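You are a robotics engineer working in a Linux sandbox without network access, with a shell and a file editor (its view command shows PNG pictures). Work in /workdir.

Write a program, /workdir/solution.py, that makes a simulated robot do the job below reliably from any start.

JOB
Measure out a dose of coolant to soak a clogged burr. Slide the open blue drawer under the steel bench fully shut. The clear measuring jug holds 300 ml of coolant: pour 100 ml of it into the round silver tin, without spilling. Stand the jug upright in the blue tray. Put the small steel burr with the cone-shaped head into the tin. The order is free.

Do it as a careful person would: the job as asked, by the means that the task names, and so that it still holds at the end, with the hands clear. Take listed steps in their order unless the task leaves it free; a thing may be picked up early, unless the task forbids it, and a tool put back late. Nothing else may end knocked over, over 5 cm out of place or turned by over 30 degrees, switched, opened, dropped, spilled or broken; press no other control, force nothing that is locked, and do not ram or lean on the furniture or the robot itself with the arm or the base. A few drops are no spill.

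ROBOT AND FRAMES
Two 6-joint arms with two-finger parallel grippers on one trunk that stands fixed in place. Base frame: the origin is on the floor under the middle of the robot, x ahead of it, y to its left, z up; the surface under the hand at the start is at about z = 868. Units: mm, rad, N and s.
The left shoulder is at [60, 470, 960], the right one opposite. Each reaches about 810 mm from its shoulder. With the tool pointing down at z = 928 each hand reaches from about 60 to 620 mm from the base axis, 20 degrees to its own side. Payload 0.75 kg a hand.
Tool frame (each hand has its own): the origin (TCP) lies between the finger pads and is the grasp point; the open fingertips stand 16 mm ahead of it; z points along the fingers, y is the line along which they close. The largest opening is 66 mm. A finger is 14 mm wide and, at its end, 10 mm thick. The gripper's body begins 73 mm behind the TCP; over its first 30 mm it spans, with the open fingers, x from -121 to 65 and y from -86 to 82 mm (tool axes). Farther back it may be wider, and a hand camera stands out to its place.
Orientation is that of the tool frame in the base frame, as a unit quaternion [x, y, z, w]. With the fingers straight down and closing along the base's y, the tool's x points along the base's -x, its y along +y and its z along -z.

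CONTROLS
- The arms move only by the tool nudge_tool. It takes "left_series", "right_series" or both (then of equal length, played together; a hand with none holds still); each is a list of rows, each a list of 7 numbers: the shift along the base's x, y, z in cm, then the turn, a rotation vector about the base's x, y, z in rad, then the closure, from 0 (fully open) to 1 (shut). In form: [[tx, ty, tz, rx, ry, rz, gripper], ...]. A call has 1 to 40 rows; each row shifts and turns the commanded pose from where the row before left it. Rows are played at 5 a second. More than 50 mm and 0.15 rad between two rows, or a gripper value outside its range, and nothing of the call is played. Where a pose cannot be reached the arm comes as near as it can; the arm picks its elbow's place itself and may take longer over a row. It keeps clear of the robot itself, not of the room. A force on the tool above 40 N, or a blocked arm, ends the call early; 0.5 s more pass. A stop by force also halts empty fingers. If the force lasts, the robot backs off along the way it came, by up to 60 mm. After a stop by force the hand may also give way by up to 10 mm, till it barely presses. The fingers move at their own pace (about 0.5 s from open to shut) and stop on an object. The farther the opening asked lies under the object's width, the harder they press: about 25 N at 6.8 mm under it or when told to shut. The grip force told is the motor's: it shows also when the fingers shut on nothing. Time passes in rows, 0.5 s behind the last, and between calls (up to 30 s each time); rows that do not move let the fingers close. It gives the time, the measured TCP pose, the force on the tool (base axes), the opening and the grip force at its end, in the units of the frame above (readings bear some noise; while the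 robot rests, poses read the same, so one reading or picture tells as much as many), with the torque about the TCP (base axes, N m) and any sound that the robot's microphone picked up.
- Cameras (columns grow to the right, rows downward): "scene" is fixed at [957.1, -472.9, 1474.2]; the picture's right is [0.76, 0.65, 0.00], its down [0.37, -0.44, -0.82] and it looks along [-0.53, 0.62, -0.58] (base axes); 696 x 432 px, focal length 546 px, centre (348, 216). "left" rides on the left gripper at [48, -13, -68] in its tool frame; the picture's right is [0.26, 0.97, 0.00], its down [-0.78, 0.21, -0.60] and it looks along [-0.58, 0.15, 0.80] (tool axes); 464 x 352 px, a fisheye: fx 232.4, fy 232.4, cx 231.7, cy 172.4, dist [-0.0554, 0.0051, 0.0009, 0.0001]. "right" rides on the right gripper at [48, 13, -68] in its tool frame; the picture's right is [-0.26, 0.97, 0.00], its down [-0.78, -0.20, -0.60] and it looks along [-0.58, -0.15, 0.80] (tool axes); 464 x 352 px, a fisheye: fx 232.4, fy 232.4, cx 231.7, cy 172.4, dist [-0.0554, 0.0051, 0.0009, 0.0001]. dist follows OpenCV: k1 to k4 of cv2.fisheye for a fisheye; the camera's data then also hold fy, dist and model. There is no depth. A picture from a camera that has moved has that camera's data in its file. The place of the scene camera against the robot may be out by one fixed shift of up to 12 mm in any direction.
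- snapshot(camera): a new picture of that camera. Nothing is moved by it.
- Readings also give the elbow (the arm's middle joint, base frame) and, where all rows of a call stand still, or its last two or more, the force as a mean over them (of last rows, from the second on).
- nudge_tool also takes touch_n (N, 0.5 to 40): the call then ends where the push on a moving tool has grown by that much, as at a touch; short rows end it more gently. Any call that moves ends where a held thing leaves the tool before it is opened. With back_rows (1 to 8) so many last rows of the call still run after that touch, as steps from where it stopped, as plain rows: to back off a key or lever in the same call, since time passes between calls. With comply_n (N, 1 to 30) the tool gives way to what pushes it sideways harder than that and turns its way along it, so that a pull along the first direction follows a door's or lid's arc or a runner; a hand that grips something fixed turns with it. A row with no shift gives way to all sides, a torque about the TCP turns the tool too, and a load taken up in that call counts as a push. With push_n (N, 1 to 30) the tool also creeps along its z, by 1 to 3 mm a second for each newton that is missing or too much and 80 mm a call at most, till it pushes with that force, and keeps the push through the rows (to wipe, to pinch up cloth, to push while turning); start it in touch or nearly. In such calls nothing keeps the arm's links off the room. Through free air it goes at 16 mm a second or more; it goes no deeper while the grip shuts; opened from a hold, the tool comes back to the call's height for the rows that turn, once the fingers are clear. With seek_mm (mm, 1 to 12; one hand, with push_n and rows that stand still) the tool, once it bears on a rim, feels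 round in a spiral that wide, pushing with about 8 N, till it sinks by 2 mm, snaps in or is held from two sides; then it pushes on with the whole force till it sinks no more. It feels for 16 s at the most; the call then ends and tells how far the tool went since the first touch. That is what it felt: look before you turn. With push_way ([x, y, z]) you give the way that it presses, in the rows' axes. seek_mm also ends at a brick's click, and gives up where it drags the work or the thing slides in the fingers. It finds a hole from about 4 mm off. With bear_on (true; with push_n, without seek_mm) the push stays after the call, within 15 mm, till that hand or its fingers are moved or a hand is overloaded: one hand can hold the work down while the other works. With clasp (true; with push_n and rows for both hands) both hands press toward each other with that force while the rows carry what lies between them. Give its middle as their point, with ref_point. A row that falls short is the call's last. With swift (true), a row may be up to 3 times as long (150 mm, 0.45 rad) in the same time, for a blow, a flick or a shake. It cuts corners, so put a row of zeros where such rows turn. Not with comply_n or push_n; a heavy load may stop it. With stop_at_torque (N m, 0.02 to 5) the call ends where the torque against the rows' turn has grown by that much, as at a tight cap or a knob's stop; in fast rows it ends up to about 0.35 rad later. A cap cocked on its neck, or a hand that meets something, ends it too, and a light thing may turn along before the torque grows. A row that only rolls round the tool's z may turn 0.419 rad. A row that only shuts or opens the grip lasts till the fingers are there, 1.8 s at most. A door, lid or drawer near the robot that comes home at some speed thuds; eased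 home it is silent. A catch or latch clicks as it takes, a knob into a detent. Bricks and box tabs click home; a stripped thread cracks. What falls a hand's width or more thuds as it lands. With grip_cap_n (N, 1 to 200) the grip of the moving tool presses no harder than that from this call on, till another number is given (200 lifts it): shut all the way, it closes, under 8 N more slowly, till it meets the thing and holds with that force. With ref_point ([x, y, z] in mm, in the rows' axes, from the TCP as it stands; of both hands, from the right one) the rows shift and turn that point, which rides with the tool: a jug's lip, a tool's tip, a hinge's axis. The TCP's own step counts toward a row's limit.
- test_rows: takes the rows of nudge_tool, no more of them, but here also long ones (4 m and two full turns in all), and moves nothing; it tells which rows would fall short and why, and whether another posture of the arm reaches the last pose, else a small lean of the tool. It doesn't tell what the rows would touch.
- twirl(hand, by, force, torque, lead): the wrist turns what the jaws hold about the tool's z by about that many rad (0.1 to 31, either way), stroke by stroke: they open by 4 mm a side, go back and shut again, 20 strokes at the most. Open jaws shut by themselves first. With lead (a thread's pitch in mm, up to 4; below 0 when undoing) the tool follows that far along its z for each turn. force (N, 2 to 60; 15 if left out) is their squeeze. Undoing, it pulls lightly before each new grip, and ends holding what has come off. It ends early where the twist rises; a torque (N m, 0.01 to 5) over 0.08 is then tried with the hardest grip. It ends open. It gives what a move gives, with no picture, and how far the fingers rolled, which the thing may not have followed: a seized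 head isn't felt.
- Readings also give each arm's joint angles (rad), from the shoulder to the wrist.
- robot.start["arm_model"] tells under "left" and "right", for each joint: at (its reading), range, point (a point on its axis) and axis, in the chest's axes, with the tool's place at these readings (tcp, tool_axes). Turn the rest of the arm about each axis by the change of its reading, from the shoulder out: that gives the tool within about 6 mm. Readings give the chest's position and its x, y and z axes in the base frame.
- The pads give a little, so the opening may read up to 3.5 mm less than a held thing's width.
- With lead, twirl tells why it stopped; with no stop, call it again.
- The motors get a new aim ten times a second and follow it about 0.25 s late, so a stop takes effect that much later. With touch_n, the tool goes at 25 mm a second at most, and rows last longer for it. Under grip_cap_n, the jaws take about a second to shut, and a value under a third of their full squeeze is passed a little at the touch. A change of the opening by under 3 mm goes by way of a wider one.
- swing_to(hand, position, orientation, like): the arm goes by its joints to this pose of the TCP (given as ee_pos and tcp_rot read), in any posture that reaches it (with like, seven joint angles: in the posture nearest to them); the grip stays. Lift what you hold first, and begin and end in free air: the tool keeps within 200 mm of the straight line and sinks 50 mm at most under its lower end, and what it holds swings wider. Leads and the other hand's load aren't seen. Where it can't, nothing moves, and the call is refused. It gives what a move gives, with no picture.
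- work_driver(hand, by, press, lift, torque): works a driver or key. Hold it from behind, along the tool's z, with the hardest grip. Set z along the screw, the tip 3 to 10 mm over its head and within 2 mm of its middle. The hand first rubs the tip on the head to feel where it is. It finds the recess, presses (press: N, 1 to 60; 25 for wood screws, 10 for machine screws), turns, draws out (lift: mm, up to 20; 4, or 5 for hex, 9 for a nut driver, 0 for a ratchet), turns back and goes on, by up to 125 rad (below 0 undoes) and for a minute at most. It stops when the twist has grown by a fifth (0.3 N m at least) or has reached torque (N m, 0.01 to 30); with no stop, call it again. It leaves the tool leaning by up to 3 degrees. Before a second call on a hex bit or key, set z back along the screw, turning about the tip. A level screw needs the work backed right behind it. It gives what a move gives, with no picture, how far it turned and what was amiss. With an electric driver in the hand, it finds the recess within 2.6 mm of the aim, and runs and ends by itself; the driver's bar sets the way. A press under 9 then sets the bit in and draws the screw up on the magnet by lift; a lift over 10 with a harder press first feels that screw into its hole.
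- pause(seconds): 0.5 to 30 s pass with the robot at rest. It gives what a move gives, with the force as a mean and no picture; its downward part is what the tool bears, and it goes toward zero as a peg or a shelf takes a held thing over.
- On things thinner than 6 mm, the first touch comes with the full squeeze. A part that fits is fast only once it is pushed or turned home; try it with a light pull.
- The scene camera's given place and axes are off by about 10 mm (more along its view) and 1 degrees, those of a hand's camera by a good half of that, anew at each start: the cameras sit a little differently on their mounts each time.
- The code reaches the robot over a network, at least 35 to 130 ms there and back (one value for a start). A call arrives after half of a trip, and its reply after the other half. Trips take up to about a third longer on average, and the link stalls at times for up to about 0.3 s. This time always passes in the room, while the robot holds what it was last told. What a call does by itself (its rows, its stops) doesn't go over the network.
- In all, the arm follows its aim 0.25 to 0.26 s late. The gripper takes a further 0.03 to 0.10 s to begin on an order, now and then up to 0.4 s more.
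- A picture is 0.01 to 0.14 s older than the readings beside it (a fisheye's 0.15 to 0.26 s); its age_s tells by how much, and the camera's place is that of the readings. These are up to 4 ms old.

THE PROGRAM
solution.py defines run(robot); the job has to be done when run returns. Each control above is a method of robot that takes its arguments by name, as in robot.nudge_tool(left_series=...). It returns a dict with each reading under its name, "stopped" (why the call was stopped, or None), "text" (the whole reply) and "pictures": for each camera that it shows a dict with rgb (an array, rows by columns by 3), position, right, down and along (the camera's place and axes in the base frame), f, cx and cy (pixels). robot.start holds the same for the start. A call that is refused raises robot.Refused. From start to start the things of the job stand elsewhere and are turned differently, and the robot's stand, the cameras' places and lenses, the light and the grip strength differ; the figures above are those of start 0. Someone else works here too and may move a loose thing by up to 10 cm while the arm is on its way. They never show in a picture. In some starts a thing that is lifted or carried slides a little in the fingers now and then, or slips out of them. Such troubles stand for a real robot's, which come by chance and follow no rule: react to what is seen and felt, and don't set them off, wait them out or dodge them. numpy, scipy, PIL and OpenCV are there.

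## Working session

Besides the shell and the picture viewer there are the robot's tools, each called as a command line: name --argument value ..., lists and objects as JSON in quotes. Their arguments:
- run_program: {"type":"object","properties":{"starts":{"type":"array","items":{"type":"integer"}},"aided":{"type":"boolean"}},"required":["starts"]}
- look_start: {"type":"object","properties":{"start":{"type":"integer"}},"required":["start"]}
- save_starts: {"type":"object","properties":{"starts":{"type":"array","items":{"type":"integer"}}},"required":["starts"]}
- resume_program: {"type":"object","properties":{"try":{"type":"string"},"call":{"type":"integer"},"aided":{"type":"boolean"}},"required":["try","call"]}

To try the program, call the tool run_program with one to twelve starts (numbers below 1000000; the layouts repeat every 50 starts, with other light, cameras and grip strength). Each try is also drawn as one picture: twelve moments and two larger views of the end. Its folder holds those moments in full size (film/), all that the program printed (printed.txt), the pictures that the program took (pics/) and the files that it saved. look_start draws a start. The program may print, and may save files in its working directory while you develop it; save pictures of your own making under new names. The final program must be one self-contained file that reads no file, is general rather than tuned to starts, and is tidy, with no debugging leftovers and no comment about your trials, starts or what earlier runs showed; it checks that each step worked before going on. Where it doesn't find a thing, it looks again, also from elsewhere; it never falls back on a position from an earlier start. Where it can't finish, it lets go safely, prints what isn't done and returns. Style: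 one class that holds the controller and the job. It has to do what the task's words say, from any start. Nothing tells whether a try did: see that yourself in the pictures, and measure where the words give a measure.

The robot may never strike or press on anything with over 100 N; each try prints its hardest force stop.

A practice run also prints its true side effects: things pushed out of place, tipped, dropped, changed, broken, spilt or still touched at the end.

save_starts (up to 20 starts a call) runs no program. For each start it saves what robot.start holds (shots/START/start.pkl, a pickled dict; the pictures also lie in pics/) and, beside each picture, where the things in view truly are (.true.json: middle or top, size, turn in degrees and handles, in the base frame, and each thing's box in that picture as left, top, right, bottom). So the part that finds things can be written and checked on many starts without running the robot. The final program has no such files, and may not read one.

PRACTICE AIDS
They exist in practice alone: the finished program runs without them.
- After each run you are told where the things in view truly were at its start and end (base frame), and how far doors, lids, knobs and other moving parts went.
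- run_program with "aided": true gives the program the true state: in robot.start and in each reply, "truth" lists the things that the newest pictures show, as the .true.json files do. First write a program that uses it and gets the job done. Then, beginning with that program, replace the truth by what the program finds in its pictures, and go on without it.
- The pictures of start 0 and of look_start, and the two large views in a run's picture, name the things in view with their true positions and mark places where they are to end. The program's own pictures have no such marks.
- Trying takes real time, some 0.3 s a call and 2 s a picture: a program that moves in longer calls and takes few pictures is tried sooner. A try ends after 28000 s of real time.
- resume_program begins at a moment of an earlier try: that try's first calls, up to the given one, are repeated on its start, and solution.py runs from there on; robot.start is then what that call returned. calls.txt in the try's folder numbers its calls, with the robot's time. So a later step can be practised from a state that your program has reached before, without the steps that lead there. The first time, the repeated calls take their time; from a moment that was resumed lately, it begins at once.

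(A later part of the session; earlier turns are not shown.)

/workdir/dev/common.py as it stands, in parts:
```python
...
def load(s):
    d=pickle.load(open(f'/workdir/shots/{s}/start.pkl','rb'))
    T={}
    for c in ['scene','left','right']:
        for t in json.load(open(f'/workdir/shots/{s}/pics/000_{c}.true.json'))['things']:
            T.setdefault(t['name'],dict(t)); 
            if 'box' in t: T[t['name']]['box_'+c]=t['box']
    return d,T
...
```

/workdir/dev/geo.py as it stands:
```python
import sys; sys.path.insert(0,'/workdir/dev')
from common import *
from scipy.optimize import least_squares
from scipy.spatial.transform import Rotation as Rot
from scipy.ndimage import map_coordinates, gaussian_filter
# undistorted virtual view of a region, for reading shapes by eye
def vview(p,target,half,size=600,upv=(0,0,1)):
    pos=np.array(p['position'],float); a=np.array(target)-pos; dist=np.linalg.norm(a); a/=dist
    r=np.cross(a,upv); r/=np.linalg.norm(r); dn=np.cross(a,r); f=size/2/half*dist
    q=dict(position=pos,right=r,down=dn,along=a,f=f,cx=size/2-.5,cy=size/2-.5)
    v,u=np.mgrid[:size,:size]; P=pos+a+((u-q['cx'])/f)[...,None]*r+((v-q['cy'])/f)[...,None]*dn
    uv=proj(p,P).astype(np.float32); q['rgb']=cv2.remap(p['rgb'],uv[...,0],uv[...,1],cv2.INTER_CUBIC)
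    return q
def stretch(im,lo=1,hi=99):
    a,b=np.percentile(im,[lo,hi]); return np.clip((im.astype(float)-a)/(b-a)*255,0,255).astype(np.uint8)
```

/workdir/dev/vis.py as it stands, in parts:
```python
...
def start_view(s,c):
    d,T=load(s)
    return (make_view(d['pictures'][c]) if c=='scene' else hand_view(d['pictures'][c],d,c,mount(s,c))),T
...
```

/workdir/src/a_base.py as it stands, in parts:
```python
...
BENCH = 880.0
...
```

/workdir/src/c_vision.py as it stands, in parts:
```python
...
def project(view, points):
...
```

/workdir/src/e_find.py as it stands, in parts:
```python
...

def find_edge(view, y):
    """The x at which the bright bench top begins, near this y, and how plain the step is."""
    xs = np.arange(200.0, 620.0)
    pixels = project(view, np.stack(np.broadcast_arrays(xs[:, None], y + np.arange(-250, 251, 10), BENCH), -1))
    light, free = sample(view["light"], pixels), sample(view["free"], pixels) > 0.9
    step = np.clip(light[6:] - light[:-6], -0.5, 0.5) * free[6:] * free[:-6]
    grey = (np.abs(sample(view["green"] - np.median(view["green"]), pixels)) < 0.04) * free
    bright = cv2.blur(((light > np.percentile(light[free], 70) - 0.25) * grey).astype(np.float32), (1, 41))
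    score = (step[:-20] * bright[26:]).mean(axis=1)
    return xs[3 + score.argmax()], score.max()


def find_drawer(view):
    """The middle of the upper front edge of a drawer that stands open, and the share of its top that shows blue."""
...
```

```bash
cd /workdir; cat src/o_drawer_burr.py dev/dbg.py dev/p4.py dev/build.sh dev/fake.py dev/common.py dev/t11.py
```

```text
    # ------------------------------------------------------------ the drawer

    def see_drawer(self, hand, near):
        """Look down past the bench's edge, note where that runs, and give the drawer's front and how plainly it is open."""
        view = self.view_of(hand, near, 0, 80, 330)
        front, share = find_drawer(view)
        edge, step = find_edge(view, near[1])
        if step > 0.05:
            self.where["bench"] = np.array([edge, 0, BENCH]), np.eye(3)
        return front, share

    def push_poses(self, hand, front):
        """The best way to set the shut fingers against the drawer beside its handle, as a function of x."""
        edge, best = self.where["bench"][0][0], (0, None)
        for aside, lean, azimuth, roll in product((-120, 120, -170, 170), (30, 42, 54), (0, -20, 20), (0, 180)):
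            axes = tool_axes(rad(azimuth), rad(lean), rad(roll))
            tool = np.array([0, front[1] + aside, DRAWER_TOP - 35]) - 16 * axes[:, 2], axes
            path = [inverse(hand, shifted(tool, [x, 0, 0])) for x in (front[0] - 30, edge, edge + 70)]
            if min(map(leeway, path)) > 0.05:
                room = min(self.clearance(hand, q, ["bench"], 0) for q in path[:2])
                room = min(room, gap_to(self.balls(hand, path[1], 0)[2 * len(FINGER):], "bench", self.where["bench"]))
                merit = min(room, 25) + 20 * min(*map(leeway, path), 0.4) - abs(aside) / 50 - abs(azimuth) / 10
                best = max(best, (merit, tool), key=lambda choice: choice[0])
        if best[1] is None:
            raise RuntimeError("the hand cannot get at the drawer")
        return lambda x: shifted(best[1], [x, 0, 0])

    def shut_drawer(self):
        hand = "left"
        front, share = self.see_drawer(hand, np.array([330, 180, DRAWER_TOP]))
        front, share = self.see_drawer(hand, front)
        edge, tool_at = self.where["bench"][0][0], self.push_poses(hand, front)
        self.set_grip(hand, 0)
        ready = tool_at(front[0] - 30)
        self.travel(hand, inverse(hand, shifted(ready, 110 * UP)))
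        self.move(hand, ready, 80)
        self.settle(hand, 4)
        for beyond in (0, 15, 30, 45, 60):
            self.move(hand, tool_at(edge + beyond), 25, learn=False)
            self.rep(hand, 'push')
        self.move(hand, ready, 60, learn=False)
        self.move(hand, shifted(ready, 110 * UP))
        self.set_grip(hand, 66)
        self.see_drawer(hand, front + [60, 0, 0])
        self.park(hand)

    # ------------------------------------------------------------ the burr

    def burr_in(self, view, near, span):
        """The burr's pose on the bench within the right hand's reach, if this view shows it."""
        edge, tin = self.where["bench"][0][0], self.where["tin"][0]

        def allowed(places):
            return ((places[..., 0] > edge) & (np.linalg.norm(places - SHOULDER["right"], axis=-1) < 720)
                    & (np.linalg.norm(places - tin, axis=-1) > 45))

        pose, score = find_burr(view, near, span, allowed)
        return pose if score > 0.78 else None

    def locate_burr(self, near):
        """Search the bench from several sides, and make sure of what turns up from close by."""
        for count, (aside, elevation) in enumerate(SIDES * 2):
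            target = near + 30 * count * heading(2.4 * count)
            burr = self.burr_in(self.view_of("right", target, aside, elevation + 15, 300), target, 220)
            if burr is not None:
                burr = self.burr_in(self.view_of("right", burr[0], 0, 75, 190), burr[0], 120)
            if burr is not None:
                return burr
        raise RuntimeError("could not find the burr")

    def burr_grip(self, burr):
        """The tool's pose with the fingertips on the bench astride the shank, leaning away from what stands near."""
        best = (-np.inf, None)
        for along, sideways, roll in product((0, -20, 20, -40, 40), (0, -12, 12, -24, 24), (0, np.pi)):
            axes = burr[1] @ turn([rad(sideways), 0, 0]) @ tool_axes(0, rad(along), roll)
            tool = burr[0] - 4 * burr[1][:, 0] - axes @ [3.5, 0, 16], axes
            path = [inverse("right", shifted(tool, by)) for by in (-10 * UP, 0 * UP, -90 * axes[:, 2])]
            if min(map(leeway, path)) > 0.05:
                room = min(self.clearance("right", q, ["bench"], 24) for q in path[1:])
                merit = min(room, 10) + 10 * min(*map(leeway, path), 0.4) - abs(along) / 15 - abs(sideways) / 4
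                best = max(best, (merit, tool), key=lambda choice: choice[0])
        if best[1] is None:
            raise RuntimeError("the burr is out of reach")
        return best[1]

    def holds_burr(self):
        return 1.5 < self.width("right") < 14

    def take_burr(self, burr):
        hand, tool = "right", self.burr_grip(burr)
        self.travel(hand, inverse(hand, shifted(tool, -90 * tool[1][:, 2])))
        self.settle(hand)
        again = self.burr_in(self.look(hand), burr[0], 30)
        if again is None:
            return False
        tool = self.burr_grip(again)
        self.set_grip(hand, 24)
        self.travel(hand, inverse(hand, shifted(tool, -90 * tool[1][:, 2])))
        self.move(hand, shifted(tool, -20 * tool[1][:, 2]), 60)
        self.settle(hand)
        self.move(hand, shifted(tool, -7 * UP), 25, learn=False)
        self.rep(hand, 'down')
        self.set_grip(hand, 0)
        self.move(hand, shifted(tool, -90 * tool[1][:, 2]), 50)
        self.rep(hand, 'up')
        return self.holds_burr()

    def drop_burr(self):
        """Lower the burr into the tin, where that now stands, and let it go just over the floor."""
        hand = "right"
        self.locate(hand, ("tin",))
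        tin = self.where["tin"][0]
        choices = []
        for lean, roll in product((0, 10, 20, 30), range(0, 360, 30)):
            axes = tool_axes(bearing(tin - SHOULDER[hand]), rad(lean), rad(roll))
            tool = tin + (12 + lean / 2) * UP - axes @ [3.5, 0, 16 - lean / 2], axes
            room = min(leeway(inverse(hand, shifted(tool, z * UP))) for z in (0, 65))
            if room > 0.05:
                choices.append((lean + np.abs(inverse(hand, tool) - self.aim[hand]).sum() - 20 * min(room, 0.3), tool))
        if not choices:
            raise RuntimeError("the tin is out of reach")
        tool = min(choices, key=lambda choice: choice[0])[1]
        self.travel(hand, inverse(hand, shifted(tool, 65 * UP)))
        self.settle(hand)
        if self.holds_burr():
            self.move(hand, tool, 40)
            self.rep(hand, 'in tin')
            self.set_grip(hand, 16)
            self.move(hand, shifted(tool, 65 * UP), 60)

    def burr_lies_in_tin(self):
        for aside in (0, 50, -50):
            view = self.view_of("right", self.where["tin"][0], aside, 85, 200)
            self.spot("right", view, "tin")
            tin = self.where["tin"][0]
            score = find_burr(view, tin, 40, lambda places: np.linalg.norm(places - tin, axis=-1) < 34)[1]
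            print('burr in tin', score)
            if score > 0.65:
                return True
        return False

    def put_burr(self):
        near = np.array([self.where["bench"][0][0] + 130, self.where["tin"][0][1] - 80, BENCH])
        for _ in range(5):
            burr = self.locate_burr(near)
            taken, near = self.take_burr(burr), burr[0]
            if taken:
                self.drop_burr()
            self.set_grip("right", 66)
            if taken and self.burr_lies_in_tin():
                return
        raise RuntimeError("the burr could not be got into the tin")


# ======================= development only =======================
import pickle, time, traceback
np.set_printoptions(precision=1,suppress=True,linewidth=200)
class Dbg(Job):
    def __init__(s,robot):
        s.log=[]; s.T={}; s.mlog=[]; s.tag=''
        for t in robot.start.get('truth') or []: s.T[t['name']]=t
        super().__init__(robot); s.ncall=0
    def call(s,control,**a):
        r=super().call(control,**a); s.ncall=getattr(s,'ncall',0)+1
        for t in r.get('truth') or []: s.T[t['name']]=t
        if r.get('stopped'): print('STOPPED',s.ncall,control,r['stopped'])
        snd=[l for l in r.get('text','').split('\n') if 'sound' in l or 'heard' in l or 'short' in l]
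        if snd: print('TEXT',s.ncall,snd)
        if control=='snapshot':
            s.log.append(dict(pic=r['pictures'][a['camera']],cam=a['camera'],tag=s.tag,n=s.ncall,T=dict(s.T),mount=dict(s.mount),way={h:w.copy() for h,w in s.way.items()},held=dict(s.held),where=dict(s.where),read={k:v for k,v in s.state.items() if k.startswith(('left_','right_','time'))}))
        return r
    def follow(s,hand,path,*a,**k):
        b=s.bias[hand].copy(); q0=s.joints(hand); r=super().follow(hand,path,*a,**k)
        s.mlog.append(dict(hand=hand,aim=s.aim[hand].copy(),q0=q0,q=s.joints(hand),cmd=inverse(hand,s.sent[hand]),way=s.way[hand].copy(),load=(s.held[hand],s.weight[hand]),bias=b,tag=s.tag,n=s.ncall))
        return r
    def dump(s):
        pickle.dump(s.log,open('log.pkl','wb')); pickle.dump(s.mlog,open('mlog.pkl','wb'))
    def snap(s,c): return s.call('snapshot',camera=c)['pictures'][c]
    def rep(s,h,tag=''):
        p,R=s.pose(h); pc,Rc=forward(h,s.aim[h])
        print(f"{tag:8s} n={s.ncall} p={p.round()} e={(p-pc).round()} r={np.degrees(turn_of(R@Rc.T))} w={s.width(h)} q={np.degrees(s.joints(h)).round(0)}")
    def true_jug(s,show=True):
        j=s.T['measuring jug']; y=rad(j['yaw']); c=np.array(j['centre'])-13*heading(y); c[2]=880
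        if show: print('     JUG',j['centre'],'yaw',j['yaw'],'tilt',j['tilt'],j['foot_top_z'][0],j['handles'][0],{k:v for k,v in j.items() if k not in('name','centre','yaw','tilt','foot_top_z','handles','size','box')})
        return c,y
def run(robot):
    d=Dbg(robot)
    try: experiment(d)
    except Exception: traceback.print_exc(file=__import__('sys').stdout)
    d.dump()
def terr(d,tag):
    J,y=d.true_jug(False); N=np.array(d.T['offcut tin']['centre'])-25*UP; r=d.T['raw tray']; w=d.where
    print(tag,'n',d.ncall,'jug',w['jug'][0]-J,'%.0f'%np.degrees(wrap(bearing(w['jug'][1][:,0])-y)),'tin',w['tin'][0]-N,'tray',(w['tray'][0]-r['top'])[:2],'%.0f'%np.degrees(wrap(2*bearing(w['tray'][1][:,0])-2*rad(r['yaw']))/2),'off',np.degrees(d.offset['left']),np.degrees(d.offset['right']))
def experiment(d):
    d.tag='survey'; d.survey(); terr(d,'survey')
    sd=d.see_drawer
    def see(h,n):
        r=sd(h,n); t=d.T['left bench drawer']; print('drawer',r,d.where['bench'][0][0],t['handles'],t['now']); return r
    d.see_drawer=see
    d.tag='drawer'; d.shut_drawer()
    d.tag='burr'; d.put_burr(); terr(d,'burr'); print(d.T['cone burr'],d.T['offcut tin']['centre'])
#!/bin/sh
# usage: build.sh [dev files...]  -> solution.py
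cd /workdir; cat $(ls src/[a-y]_*.py) "$@" > solution.py; python -m py_compile solution.py && wc -l solution.py
from vis import *
import glob
exec(''.join(open(f).read() for f in sorted(glob.glob('/workdir/src/[m-y]_*.py'))))
class Bot:
    def __init__(s,n): s.start=load(n)[0]
import pickle, json, numpy as np, cv2
def load(s):
    d=pickle.load(open(f'/workdir/shots/{s}/start.pkl','rb'))
    T={}
    for c in ['scene','left','right']:
        for t in json.load(open(f'/workdir/shots/{s}/pics/000_{c}.true.json'))['things']:
            T.setdefault(t['name'],dict(t)); 
            if 'box' in t: T[t['name']]['box_'+c]=t['box']
    return d,T
def save(p,rgb): cv2.imwrite(p,np.ascontiguousarray(rgb[...,::-1]))
def grid(ims,n):
    h=max(i.shape[0] for i in ims); w=max(i.shape[1] for i in ims)
    r=(len(ims)+n-1)//n
    o=np.zeros((r*h,n*w,3),np.uint8)
    for k,i in enumerate(ims):
        o[k//n*h:k//n*h+i.shape[0],k%n*w:k%n*w+i.shape[1]]=i
    return o
def label(im,t):
    im=np.ascontiguousarray(im).copy(); cv2.putText(im,str(t),(5,20),0,0.7,(255,0,0),2); return im
def proj(p,P):
    P=np.asarray(P,float); R=np.array([p['right'],p['down'],p['along']],float)
    c=(P-np.asarray(p['position']))@R.T
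    if p.get('model')=='fisheye':
        r=np.hypot(c[...,0],c[...,1])+1e-9; th=np.arctan2(r,c[...,2]); k=p['dist']
        td=th*(1+k[0]*th**2+k[1]*th**4+k[2]*th**6+k[3]*th**8)
        return np.stack([p['f']*td*c[...,0]/r+p['cx'],p['fy']*td*c[...,1]/r+p['cy']],-1)
    return np.stack([p['f']*c[...,0]/c[...,2]+p['cx'],p['f']*c[...,1]/c[...,2]+p['cy']],-1)
def circ(c,r,z,n=72):
    a=np.linspace(0,2*np.pi,n+1); return np.stack([c[0]+r*np.cos(a),c[1]+r*np.sin(a),np.full(n+1,z)],-1)
def draw(im,uv,s,col=(255,0,0),dots=False):
    q=np.round(((uv+0.5)*s-0.5)*8).astype(np.int32)
    if dots:
        for a in q: cv2.circle(im,(int(a[0]),int(a[1])),8,col,-1,cv2.LINE_AA,3)
    else: cv2.polylines(im,[q],False,col,1,cv2.LINE_AA,3)
def up(im,s): return cv2.resize(im,None,fx=s,fy=s,interpolation=cv2.INTER_CUBIC)
def rect(c,yaw,a,b,z,n=20):
    y=np.radians(yaw); u=np.array([np.cos(y),np.sin(y)]); v=np.array([-u[1],u[0]])
    C=[np.array(c[:2])+i*a*u+j*b*v for i,j in [(1,1),(-1,1),(-1,-1),(1,-1),(1,1)]]
    P=np.concatenate([np.linspace(C[i],C[i+1],n) for i in range(4)])
    return np.c_[P,np.full(len(P),z)]
def overlay(p,T,s):
    im=up(p['rgb'],s)
    t=T['offcut tin']['centre']; draw(im,proj(p,circ(t,44,930)),s)
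    r=T['raw tray']; draw(im,proj(p,rect(r['top'],r['yaw'],200,125,920)),s,(255,255,0))
    j=T['measuring jug']; y=np.radians(j['yaw']); u=np.array([np.cos(y),np.sin(y),0])
    c=np.array(j['centre'])-13*u
    draw(im,proj(p,circ(c,60,1025)),s); draw(im,proj(p,circ(c,48,880)),s)
    h=np.array(j['handles'][0]); draw(im,proj(p,np.array([h-[0,0,40],h+[0,0,50]])),s)
    b=np.array(T['cone burr']['centre']); draw(im,proj(p,np.array([b-[25,0,0],b+[25,0,0]])),s)
    return im
def pics(run): return [e for e in pickle.load(open(f'/workdir/runs/{run}/log.pkl','rb')) if 'pic' in e]
COL=[(255,0,0),(0,150,0),(0,0,255),(200,150,0),(200,0,200),(0,170,170),(0,0,0),(130,130,130),(255,120,0),(120,0,255)]
def plot(curves,w=900,h=400,xs=5,ys=None):
    im=np.full((h,w,3),255,np.uint8); X=np.concatenate([c[0] for c in curves]); Y=np.concatenate([c[1] for c in curves]); x0,x1,y0,y1=X.min(),X.max(),Y.min(),Y.max()
    fx=lambda x:30+(np.asarray(x)-x0)/(x1-x0)*(w-40); fy=lambda y:h-20-(np.asarray(y)-y0)/(y1-y0+1e-9)*(h-30)
    for x in np.arange(np.ceil(x0/xs)*xs,x1,xs): cv2.line(im,(int(fx(x)),0),(int(fx(x)),h),(220,220,220)); cv2.putText(im,'%g'%x,(int(fx(x))-8,h-5),0,.4,(0,0,0))
    for y in (np.linspace(y0,y1,5) if ys is None else np.arange(np.ceil(y0/ys)*ys,y1,ys)): cv2.line(im,(0,int(fy(y))),(w,int(fy(y))),(220,220,220)); cv2.putText(im,'%.3g'%y,(0,int(fy(y))),0,.4,(0,0,0))
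    for k,c in enumerate(curves): cv2.polylines(im,[(np.stack([fx(c[0]),fy(c[1])],1)*8).astype(np.int32)],False,COL[k%10],1,cv2.LINE_AA,3)
    return im
from vis import *
print(level_of(300),level_of(200))
for s in range(0,40,3):
    v,T=start_view(s,'left'); H=np.array(T['left bench drawer']['handles'][0]); f,sc=find_drawer(v); e,st=find_edge(v,H[1]); print(s,f-H,'%.2f'%sc,'%.0f %.2f'%(e-H[0],st),'%.0f'%(e-f[0]))
L=pics('011_start7'); m=mount(7,'left'); N=true_tin(load(7)[1])
for i in (5,7,8,9,10,11,14,15):
    e=L[i]; v=hand_view(e['pic'],e['read'],'left',m); p,s=find_tin(v,N[0],40); print(e['tag'],'%.1f'%dose_in(v,p),end=' | ')
```

View /workdir/start0/pics/000_scene.png

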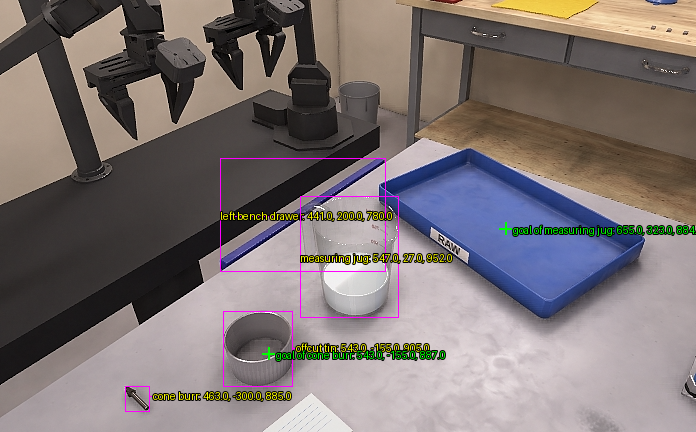

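View /workdir/start0/pics/000_left.png

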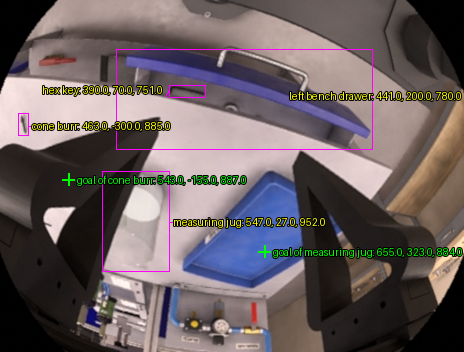

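```bash
cd /workdir; cat dev/vis.py; python - <<'E'
import json
d=json.load(open('shots/3/pics/000_scene.true.json'))
for t in d['things']: print(t)
E
```

```text
import sys; sys.path.insert(0,'/workdir/dev')
from geo import *
import os
for f in ['a_base','b_shapes','c_vision','d_outlines','e_find','f_grips']:
    if os.path.exists(f'/workdir/src/{f}.py'): exec(open(f'/workdir/src/{f}.py').read())
np.set_printoptions(precision=1,suppress=True,linewidth=200)
def show(view,outline,pose,half=110,size=330,centre=None,col=(255,0,0),txt=''):
    P,T=outline((view['eye']-pose[0])@pose[1]); P=pose[0]+P@pose[1].T
    p=dict(view); p['position']=view['eye']; p['right'],p['down'],p['along']=view['axes']
    v=vview(p,P.mean(0) if centre is None else centre,half,size); im=np.ascontiguousarray(v['rgb'])
    draw(im,proj(v,P),1,col,True); cv2.putText(im,txt,(3,14),0,0.45,(255,255,0),1,cv2.LINE_AA); return im
def tool_of(read,h): return np.array(read[h+'_ee_pos'],float),Rotation.from_quat(read[h+'_tcp_rot']).as_matrix()
def hand_view(pic,read,h,err):
    v=make_view(pic); v['eye']=v['eye']+err@v['axes']; cover_fingers(v,tool_of(read,h),read[h+'_grip_width']); return v
_ME={}
def mount(s,h):
    fn='/workdir/dev/mounts.pkl'
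    if not _ME and os.path.exists(fn): _ME.update(pickle.load(open(fn,'rb')))
    if (s,h) not in _ME:
        d,T=load(s); _ME[s,h]=mount_error(make_view(d['pictures'][h]),tool_of(d,h))[0]; pickle.dump(_ME,open(fn,'wb'))
    return _ME[s,h]
def start_view(s,c):
    d,T=load(s)
    return (make_view(d['pictures'][c]) if c=='scene' else hand_view(d['pictures'][c],d,c,mount(s,c))),T
def true_jug(T):
    j=T['measuring jug']; y=rad(j['yaw']); c=np.array(j['centre'],float)-13*heading(y); c[2]=j['foot_top_z'][0]; return c,about_z(y)
def true_tin(T): return np.array(T['offcut tin']['centre'],float)-25*UP,np.eye(3)
def seek(v,outline,pose,span=60,step=4):
    P,Tn=(p@pose[1].T for p in outline((v['eye']-pose[0])@pose[1])); g=np.mgrid[-span:span+1:step,-span:span+1:step,0:1].reshape(3,-1).T
    sc=agreement(blur(v['edges'],1.5),*across(v,pose[0]+g[:,None]+P,Tn)).mean(1); return pose[0]+g[sc.argmax()],pose[1]
{'name': 'left bench drawer', 'centre': [491.0, 100.0, 780.0], 'handles': [[312.0, 100.0, 800.0]], 'moves': 'slides', 'axis': [-1.0, 0.0, 0.0], 'now': 60.0, 'shut_open': [0.0, 360.0], 'box': [286, 123, 352, 275]}
{'name': 'measuring jug', 'centre': [637.0, -110.0, 952.0], 'size': [173.0, 120.0, 145.0], 'yaw': 135.0, 'tilt': 0, 'foot_top_z': [880.0, 1025.0], 'handles': [[580.0, -53.0, 960.0]], 'box': [384, 209, 449, 294]}
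{'name': 'offcut tin', 'centre': [552.0, -318.0, 905.0], 'size': [90.0, 88.0, 50.0], 'yaw': -86.0, 'tilt': 0, 'foot_top_z': [880.0, 930.0], 'box': [321, 316, 367, 367]}
{'name': 'raw tray', 'top': [670.0, 243.0, 884.0], 'size': [392.0, 242.0], 'yaw': 161.0}
{'name': 'cone burr', 'centre': [513.0, -400.0, 885.0], 'size': [11.0, 11.0, 50.0], 'yaw': -90.0, 'tilt': 86, 'foot_top_z': [878.0, 892.0], 'box': [301, 376, 326, 386]}
{'name': 'blue parts tray', 'centre': [670.0, 243.0, 900.0], 'size': [400.0, 250.0, 40.0], 'yaw': 161.0, 'tilt': 0, 'foot_top_z': [880.0, 920.0], 'box': [359, 99, 534, 224]}
{'name': 'hex key', 'centre': [440.0, -30.0, 751.0], 'size': [74.0, 29.0, 4.0], 'yaw': -90.0, 'tilt': 0, 'foot_top_z': [749.0, 753.0], 'handles': [[428.0, -23.0, 751.0]]}
```

```bash
cd /workdir; python - <<'E'
import re
p='src/e_find.py'; s=open(p).read()
s=s.replace('''def find_edge(view, y):
    """The x at which the bright bench top begins, near this y, and how plain the step is."""
    xs = np.arange(200.0, 620.0)
    pixels = project(view, np.stack(np.broadcast_arrays(xs[:, None], y + np.arange(-250, 251, 10), BENCH), -1))''','''def find_edge(view, front):
    """The x at which the bright bench top begins, behind the front of the open drawer, and how plain the step is."""
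    xs = front[0] + np.arange(0.0, 250)
    pixels = project(view, np.stack(np.broadcast_arrays(xs[:, None], front[1] + np.arange(-250, 251, 10), BENCH), -1))''')
open(p,'w').write(s)
p='src/o_drawer_burr.py'; s=open(p).read()
s=s.replace('''        edge, step = find_edge(view, near[1])
        if step > 0.05:''','''        edge, step = find_edge(view, front)
        print('edge',edge,step)
        if share > 0.3 and step > 0.05:''')
open(p,'w').write(s)
E
cd dev; cat > t11.py <<'E'
from vis import *
for s in range(0,40,2):
    v,T=start_view(s,'left'); H=np.array(T['left bench drawer']['handles'][0]); f,sc=find_drawer(v); e,st=find_edge(v,f); print(s,f-H,'%.2f'%sc,'%.0f %.2f'%(e-H[0],st),'%.0f'%(e-f[0]))
E
python t11.py; cd ..; dev/build.sh dev/dbg.py dev/p4.py
```

```text
0 [30. 20. 35.] 0.83 72 0.20 42
2 [56. 30. 35.] 1.00 100 0.31 44
4 [24.  0. 35.] 0.95 71 0.29 47
6 [62. 10. 35.] 0.71 102 0.16 40
8 [ 24. -50.  35.] 0.99 66 0.24 42
10 [ 40. -40.  35.] 0.82 86 0.28 46
12 [18. 20. 35.] 0.54 50 0.11 32
1138 solution.pyTraceback (most recent call last):
  File "/workdir/dev/t11.py", line 3, in <module>
    v,T=start_view(s,'left'); H=np.array(T['left bench drawer']['handles'][0]); f,sc=find_drawer(v); e,st=find_edge(v,f); print(s,f-H,'%.2f'%sc,'%.0f %.2f'%(e-H[0],st),'%.0f'%(e-f[0]))
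                                                                                                          ~~~~~~~~~^^^^^
  File "<string>", line 65, in find_edge
    return _quantile_unchecked(
        a, q, axis, out, overwrite_input, method, keepdims, weights)
    return _ureduce(a,
                    func=_quantile_ureduce_func,
    ...<5 lines>...
                    overwrite_input=overwrite_input,
                    method=method)
    r = func(a, **kwargs)
    result = _quantile(arr,
                       quantiles=q,
    ...<2 lines>...
                       out=out,
                       weights=wgt)
    slices_having_nans = np.isnan(arr[-1, ...])
                                  ~~~^^^^^^^^^
IndexError: index -1 is out of bounds for axis 0 with size 0
```

```bash
cd /workdir; sed -i 's/bright = cv2.blur(((light > np.percentile(light\[free\], 70) - 0.25)/bright = cv2.blur(((light > np.percentile(view["light"], 90) - 0.35)/' src/e_find.py; cd dev; python t11.py; cd ..; dev/build.sh dev/dbg.py dev/p4.py
```

```text
0 [30. 20. 35.] 0.83 72 0.21 42
2 [56. 30. 35.] 1.00 100 0.32 44
4 [24.  0. 35.] 0.95 71 0.29 47
6 [62. 10. 35.] 0.71 102 0.16 40
8 [ 24. -50.  35.] 0.99 66 0.24 42
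10 [ 40. -40.  35.] 0.82 86 0.28 46
12 [18. 20. 35.] 0.54 50 0.11 32
14 [ -172. -1000.    35.] 0.00 -169 0.00 3
16 [ 14. -60.  35.] 0.88 64 0.40 50
18 [42. 20. 35.] 0.68 90 0.18 48
20 [ 52. -20.  35.] 0.91 94 0.21 42
22 [58. 50. 35.] 0.86 101 0.25 43
24 [56. 20. 35.] 0.76 94 0.16 38
26 [ 36. -10.  35.] 0.83 83 0.13 47
28 [ 38. -10.  35.] 0.75 84 0.11 46
30 [ 68. -10.  35.] 1.00 109 0.23 41
32 [38.  0. 35.] 0.75 78 0.14 40
34 [40. 50. 35.] 0.62 85 0.26 45
36 [66. 50. 35.] 0.67 101 0.12 35
38 [ 30. -10.  35.] 0.86 74 0.29 44
1138 solution.py
```

run_program --starts '[3,8]' --aided true

```text
start 3: the program ran to its end; ended at 162 s after 93 calls; force stops 4, the hardest at 40 N; side effects: none; picture: runs/013_start3/film.png
truly, at the start (base frame, mm): left bench drawer middle [491.0, 100.0, 780.0], slid to 60.0 (shut 0.0, open 360.0); measuring jug middle [637.0, -110.0, 952.0], turned 135.0 degrees; offcut tin middle [552.0, -318.0, 905.0], turned -86.0 degrees; raw tray top [670.0, 243.0, 884.0], turned 161.0 degrees; cone burr middle [513.0, -400.0, 885.0], turned -90.0 degrees; blue parts tray middle [670.0, 243.0, 900.0], turned 161.0 degrees; hex key middle [440.0, -30.0, 751.0], turned -90.0 degrees
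truly, at the end (base frame, mm): left bench drawer middle [551.0, 100.0, 780.0], slid to -0.0 (shut 0.0, open 360.0); measuring jug middle [637.0, -110.0, 952.0], turned 135.0 degrees; offcut tin middle [554.0, -319.0, 905.0], turned -85.0 degrees; raw tray top [670.0, 243.0, 884.0], turned 161.0 degrees; cone burr middle [555.0, -315.0, 889.0], turned -166.0 degrees; index card middle [715.0, -320.0, 881.0], turned -96.0 degrees; plug gauge middle [720.0, -575.0, 887.0], turned -70.0 degrees; hex key middle [870.0, -450.0, 883.0], turned 10.0 degrees; rubber stamp middle [810.0, -625.0, 919.0], turned -80.0 degrees; raw casting middle [975.0, -300.0, 903.0], turned -82.0 degrees; ink pad middle [918.0, -585.0, 888.0], turned -90.0 degrees
truly, parts that move: left bench drawer slides from 0 (shut) to 360 (open) mm: 60 at the start, -0 to 60 on the way, -0 at the end; right bench drawer slides from 0 (shut) to 360 (open) mm: 0 at the start, 0 to 0 on the way, 0 at the end
survey n 23 jug [3.4 0.2 0. ] 1 tin [4.1 0.1 0. ] tray [10. -3.] 1 off [-0.   0.   0.1 -0.1 -0.1 -3.3] [-0.  -0.1 -0.   0.1 -0.1 -4.3]
edge 397.0 0.38879895
drawer (array([350, 130, 835]), np.float32(0.941682)) 397.0 [[312.0, 100.0, 800.0]] 60.0
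edge 402.0 0.45304766
drawer (array([354, 120, 835]), np.float32(0.99523073)) 402.0 [[312.0, 100.0, 800.0]] 60.0
push     n=31 p=[394. 238. 812.] e=[-0. -2. -1.] r=[-0.3  0.5  0.4] w=0.1 q=[ 45.  18. 125. -55.  25.  93.]
STOPPED 32 nudge_tool stopped in row 4 (left hand): the force on the tool passed its limit at 40 N (the readings are from after the stop); the commanded pose is now the measured one
push     n=33 p=[393. 238. 808.] e=[-1. -0. -0.] r=[-0.2 -0.  -0.2] w=0.0 q=[ 44.  19. 125. -54.  25.  92.]
STOPPED 34 nudge_tool stopped in row 6 (left hand): the force on the tool passed its limit at 40 N (the readings are from after the stop); the commanded pose is now the measured one
push     n=35 p=[394. 236. 803.] e=[0. 0. 0.] r=[-0.  -0.2  0.1] w=0.0 q=[ 44.  20. 124. -52.  25.  90.]
STOPPED 36 nudge_tool stopped in row 7 (left hand): the force on the tool passed its limit at 40 N (the readings are from after the stop); the commanded pose is now the measured one
push     n=37 p=[394. 234. 799.] e=[-0.  1.  0.] r=[ 0.1 -0.2  0.1] w=0.0 q=[ 44.  21. 122. -49.  25.  87.]
STOPPED 38 nudge_tool stopped in row 7 (left hand): the force on the tool passed its limit at 40 N (the readings are from after the stop); the commanded pose is now the measured one
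push     n=39 p=[394. 232. 795.] e=[-0.  0.  0.] r=[-0.2 -0.   0.1] w=0.0 q=[ 44.  22. 122. -47.  25.  85.]
edge 543.0 0.0020169055
drawer (array([462,  60, 835]), np.float32(0.0052591623)) 402.0 [[372.0, 100.0, 800.0]] -0.0
down     n=61 p=[ 521. -402.  896.] e=[-0. -2.  7.] r=[ 0.2 -0.6  0.1] w=24.1 q=[ 8. 26. 85.  0. 68.  8.]
up       n=63 p=[ 522. -400.  986.] e=[0. 0. 0.] r=[ 0.2  0.1 -0.1] w=4.7 q=[ 9. 22. 73.  0. 84.  9.]
in tin   n=88 p=[ 557. -321.  907.] e=[-1. -2. -1.] r=[-0.1  0.3 -0.5] w=4.7 q=[17. 36. 65.  0. 79. 90.]
burr in tin 0.7417434782612286
burr n 93 jug [3.9 0.7 0. ] 1 tin [1.4 1.3 0. ] tray [10. -3.] 1 off [-0.1  0.   0.1 -0.1 -0.1 -3.3] [ 0.  -0.1 -0.1  0.1 -0.1 -4.3]
{'name': 'cone burr', 'centre': [555.0, -315.0, 889.0], 'size': [11.0, 11.0, 50.0], 'yaw': -166.0, 'tilt': 86, 'foot_top_z': [879.0, 898.0]} [554.0, -319.0, 905.0]

start 8: the program ran to its end; ended at 154 s after 84 calls; force stops 4, the hardest at 40 N; side effects: burr cone is still touched; picture: runs/013_start8/film.png
truly, at the start (base frame, mm): left bench drawer middle [491.0, 200.0, 780.0], slid to 60.0 (shut 0.0, open 360.0); measuring jug middle [539.0, -49.0, 952.0], turned -15.0 degrees; offcut tin middle [539.0, -221.0, 905.0], turned 81.0 degrees; raw tray top [688.0, 347.0, 884.0], turned -174.0 degrees; cone burr middle [513.0, -300.0, 885.0], turned -90.0 degrees; hex key middle [440.0, 70.0, 751.0], turned -90.0 degrees
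truly, at the end (base frame, mm): left bench drawer middle [551.0, 200.0, 780.0], slid to -0.0 (shut 0.0, open 360.0); measuring jug middle [539.0, -49.0, 952.0], turned -15.0 degrees; offcut tin middle [539.0, -221.0, 905.0], turned 81.0 degrees; raw tray top [688.0, 347.0, 884.0], turned -174.0 degrees; cone burr middle [324.0, -515.0, 1157.0], turned 55.0 degrees
truly, parts that move: left bench drawer slides from 0 (shut) to 360 (open) mm: 60 at the start, -0 to 60 on the way, -0 at the end; right bench drawer slides from 0 (shut) to 360 (open) mm: 0 at the start, 0 to 0 on the way, 0 at the end

edge 394.0 0.44081494
drawer (array([348, 230, 835]), np.float32(0.99794954)) 394.0 [[312.0, 200.0, 800.0]] 60.0
edge 397.0 0.21342087
drawer (array([352, 240, 835]), np.float32(0.825218)) 397.0 [[312.0, 200.0, 800.0]] 60.0
STOPPED 33 nudge_tool stopped in row 16 (left hand): the force on the tool passed its limit at 40 N (the readings are from after the stop); the commanded pose is now the measured one
TEXT 33 ['heard: thud']
push     n=34 p=[360. 125. 798.] e=[-0. -0.  0.] r=[-0.1 -0.1  0. ] w=0.2 q=[ 60.  30. 107. -42.  38.  93.]
push     n=35 p=[393. 113. 807.] e=[-11.  -7.  -7.] r=[-0.3  1.  -0.6] w=0.2 q=[ 56.  31. 102. -41.  37.  87.]
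STOPPED 36 nudge_tool stopped in row 4 (left hand): the force on the tool passed its limit at 40 N (the readings are from after the stop); the commanded pose is now the measured one
push     n=37 p=[393. 110. 806.] e=[-0.  0.  0.] r=[0.1 0.1 0. ] w=0.2 q=[ 56.  32. 100. -39.  38.  85.]
STOPPED 38 nudge_tool stopped in row 8 (left hand): the force on the tool passed its limit at 40 N (the readings are from after the stop); the commanded pose is now the measured one
push     n=39 p=[393. 107. 801.] e=[-1.  0. -1.] r=[-0.1  0.2  0.1] w=0.2 q=[ 56.  33.  99. -38.  38.  84.]
STOPPED 40 nudge_tool stopped in row 9 (left hand): the force on the tool passed its limit at 40 N (the readings are from after the stop); the commanded pose is now the measured one
push     n=41 p=[394. 105. 797.] e=[-0.  0. -1.] r=[-0.1  0.2  0.2] w=0.2 q=[ 56.  34.  98. -37.  39.  82.]
edge 566.0 0.0006503505
drawer (array([488, 550, 835]), np.float32(0.005794487)) 397.0 [[372.0, 200.0, 800.0]] -0.0
down     n=62 p=[ 530. -299.  900.] e=[ 1. -4. 11.] r=[-0.1 -0.8 -0.4] w=24.1 q=[15. 30. 79. 12. 68. 12.]
up       n=64 p=[ 526. -316.  983.] e=[-3. -2. -0.] r=[-0.5  0.3 -0.1] w=4.8 q=[14. 25. 70. 11. 83. 12.]
Traceback (most recent call last):
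  File "solution.py", line 1125, in run
    try: experiment(d)
         ~~~~~~~~~~^^^
  File "solution.py", line 1138, in experiment
    d.tag='burr'; d.put_burr(); terr(d,'burr'); print(d.T['cone burr'],d.T['offcut tin']['centre'])
                  ~~~~~~~~~~^^
  File "solution.py", line 1085, in put_burr
    self.drop_burr()
    ~~~~~~~~~~~~~~^^
  File "solution.py", line 1048, in drop_burr
    self.locate(hand, ("tin",))
    ~~~~~~~~~~~^^^^^^^^^^^^^^^^
  File "solution.py", line 898, in locate
    raise RuntimeError("could not make out the " + " and the ".join(names))
RuntimeError: could not make out the tin
```

View /workdir/runs/013_start8/film.png

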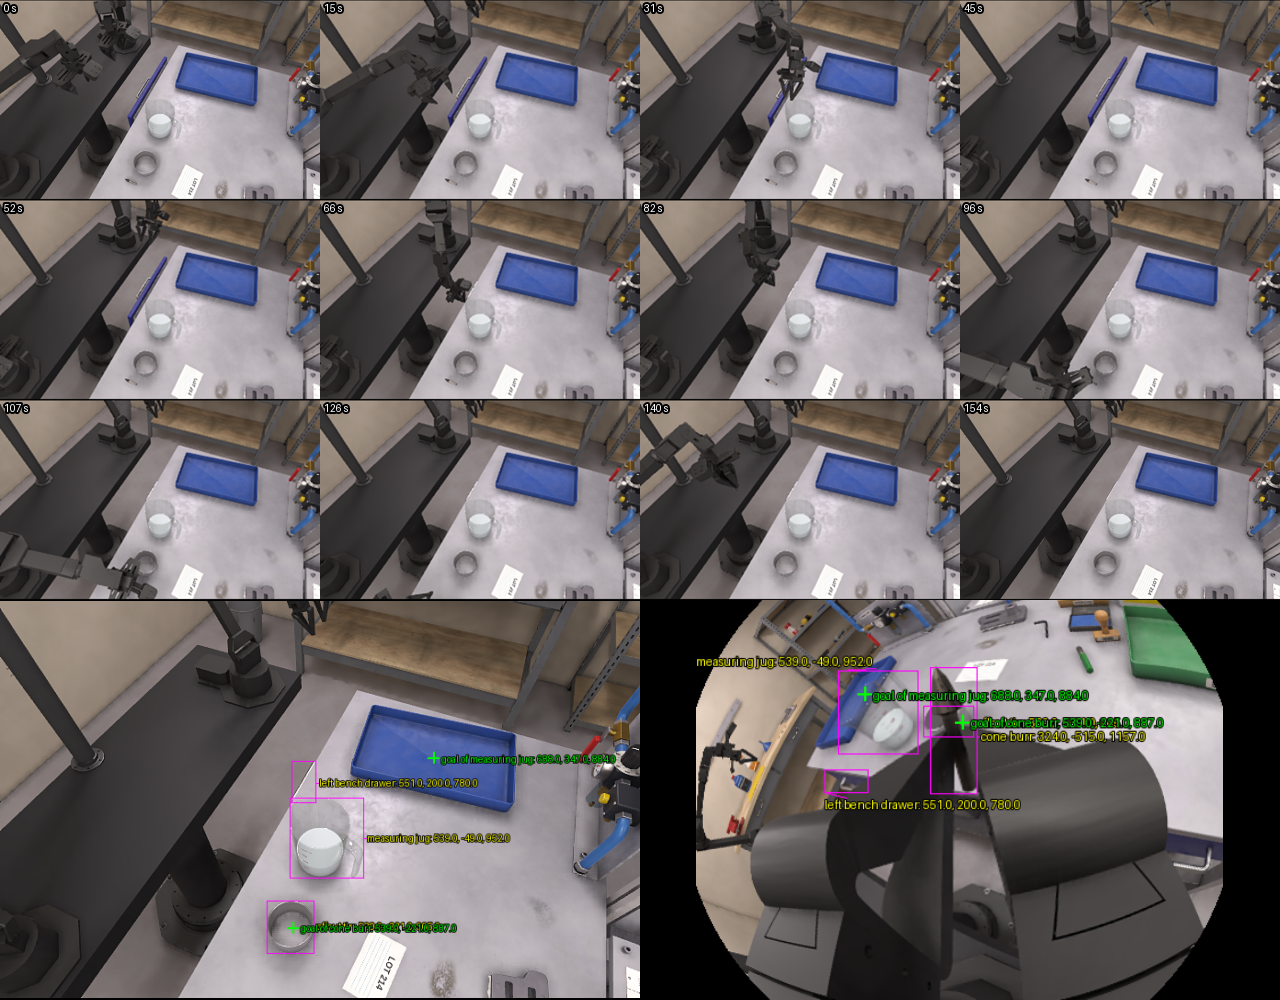

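```bash
cd /workdir; head -c 1500 runs/013_start8/printed.txt; sed -n 25,45p runs/013_start8/calls.txt | cut -c1-250; ls runs/013_start8 runs/013_start8/pics | head -80
```

```text
survey n 21 jug [2.2 9.9 0. ] 1 tin [8.5 8.9 0. ] tray [ 2. 13.] 0 off [ 0.2  0.2  0.4 -4.2  1.   0.7] [ 0.7  0.2 -0.4  0.7 -2.7  0.1]
edge 394.0 0.44081494
drawer (array([348, 230, 835]), np.float32(0.99794954)) 394.0 [[312.0, 200.0, 800.0]] 60.0
edge 397.0 0.21342087
drawer (array([352, 240, 835]), np.float32(0.825218)) 397.0 [[312.0, 200.0, 800.0]] 60.0
STOPPED 33 nudge_tool stopped in row 16 (left hand): the force on the tool passed its limit at 40 N (the readings are from after the stop); the commanded pose is now the measured one
TEXT 33 ['heard: thud']
push     n=34 p=[360. 125. 798.] e=[-0. -0.  0.] r=[-0.1 -0.1  0. ] w=0.2 q=[ 60.  30. 107. -42.  38.  93.]
push     n=35 p=[393. 113. 807.] e=[-11.  -7.  -7.] r=[-0.3  1.  -0.6] w=0.2 q=[ 56.  31. 102. -41.  37.  87.]
STOPPED 36 nudge_tool stopped in row 4 (left hand): the force on the tool passed its limit at 40 N (the readings are from after the stop); the commanded pose is now the measured one
push     n=37 p=[393. 110. 806.] e=[-0.  0.  0.] r=[0.1 0.1 0. ] w=0.2 q=[ 56.  32. 100. -39.  38.  85.]
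STOPPED 38 nudge_tool stopped in row 8 (left hand): the force on the tool passed its limit at 40 N (the readings are from after the stop); the commanded pose is now the measured one
push     n=39 p=[393. 107. 801.] e=[-1.  0. -1.] r=[-0.1  0.2  0.1] w=0.2 q=[ 56.  33.  99. -38.  38.  84.]
STOPPED 40 nudge_tool stopped in row 9 (left hand): the force on the tool passed its limit at 40 N (the readings are from after the stop);25 52.0 s snapshot
26 53.3 s nudge_tool
27 56.5 s nudge_tool
28 58.9 s nudge_tool
29 59.8 s nudge_tool
30 60.5 s nudge_tool
31 61.3 s nudge_tool
32 62.1 s nudge_tool
33 65.7 s nudge_tool
34 66.5 s swing_to
35 69.5 s nudge_tool
36 71.1 s nudge_tool
37 71.9 s swing_to
38 73.9 s nudge_tool
39 74.7 s swing_to
40 76.9 s nudge_tool
41 77.7 s swing_to
42 80.1 s nudge_tool
43 82.3 s nudge_tool
44 83.6 s nudge_tool
45 87.1 s nudge_tool
runs/013_start8:
calls.txt
film
film.png
log.pkl
mlog.pkl
pics
printed.txt
solution.py

runs/013_start8/pics:
000_left.json
000_left.png
000_right.json
000_right.png
000_scene.json
000_scene.png
006_right.json
006_right.png
009_right.json
009_right.png
011_right.json
011_right.png
016_left.json
016_left.png
018_left.json
018_left.png
021_left.json
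021_left.png
024_left.json
024_left.png
026_left.json
026_left.png
027_scene.json
027_scene.png
029_left.json
029_left.png
031_left.json
031_left.png
058_left.json
058_left.png
062_right.json
062_right.png
065_right.json
065_right.png
068_right.json
068_right.png
083_right.json
083_right.png
085_right.json
085_right.png
088_right.json
088_right.png
090_right.json
090_right.png
093_right.json
093_right.png
095_right.json
095_right.png
098_right.json
098_right.png
100_right.json
100_right.png
103_right.json
103_right.png
105_right.json
105_right.png
```

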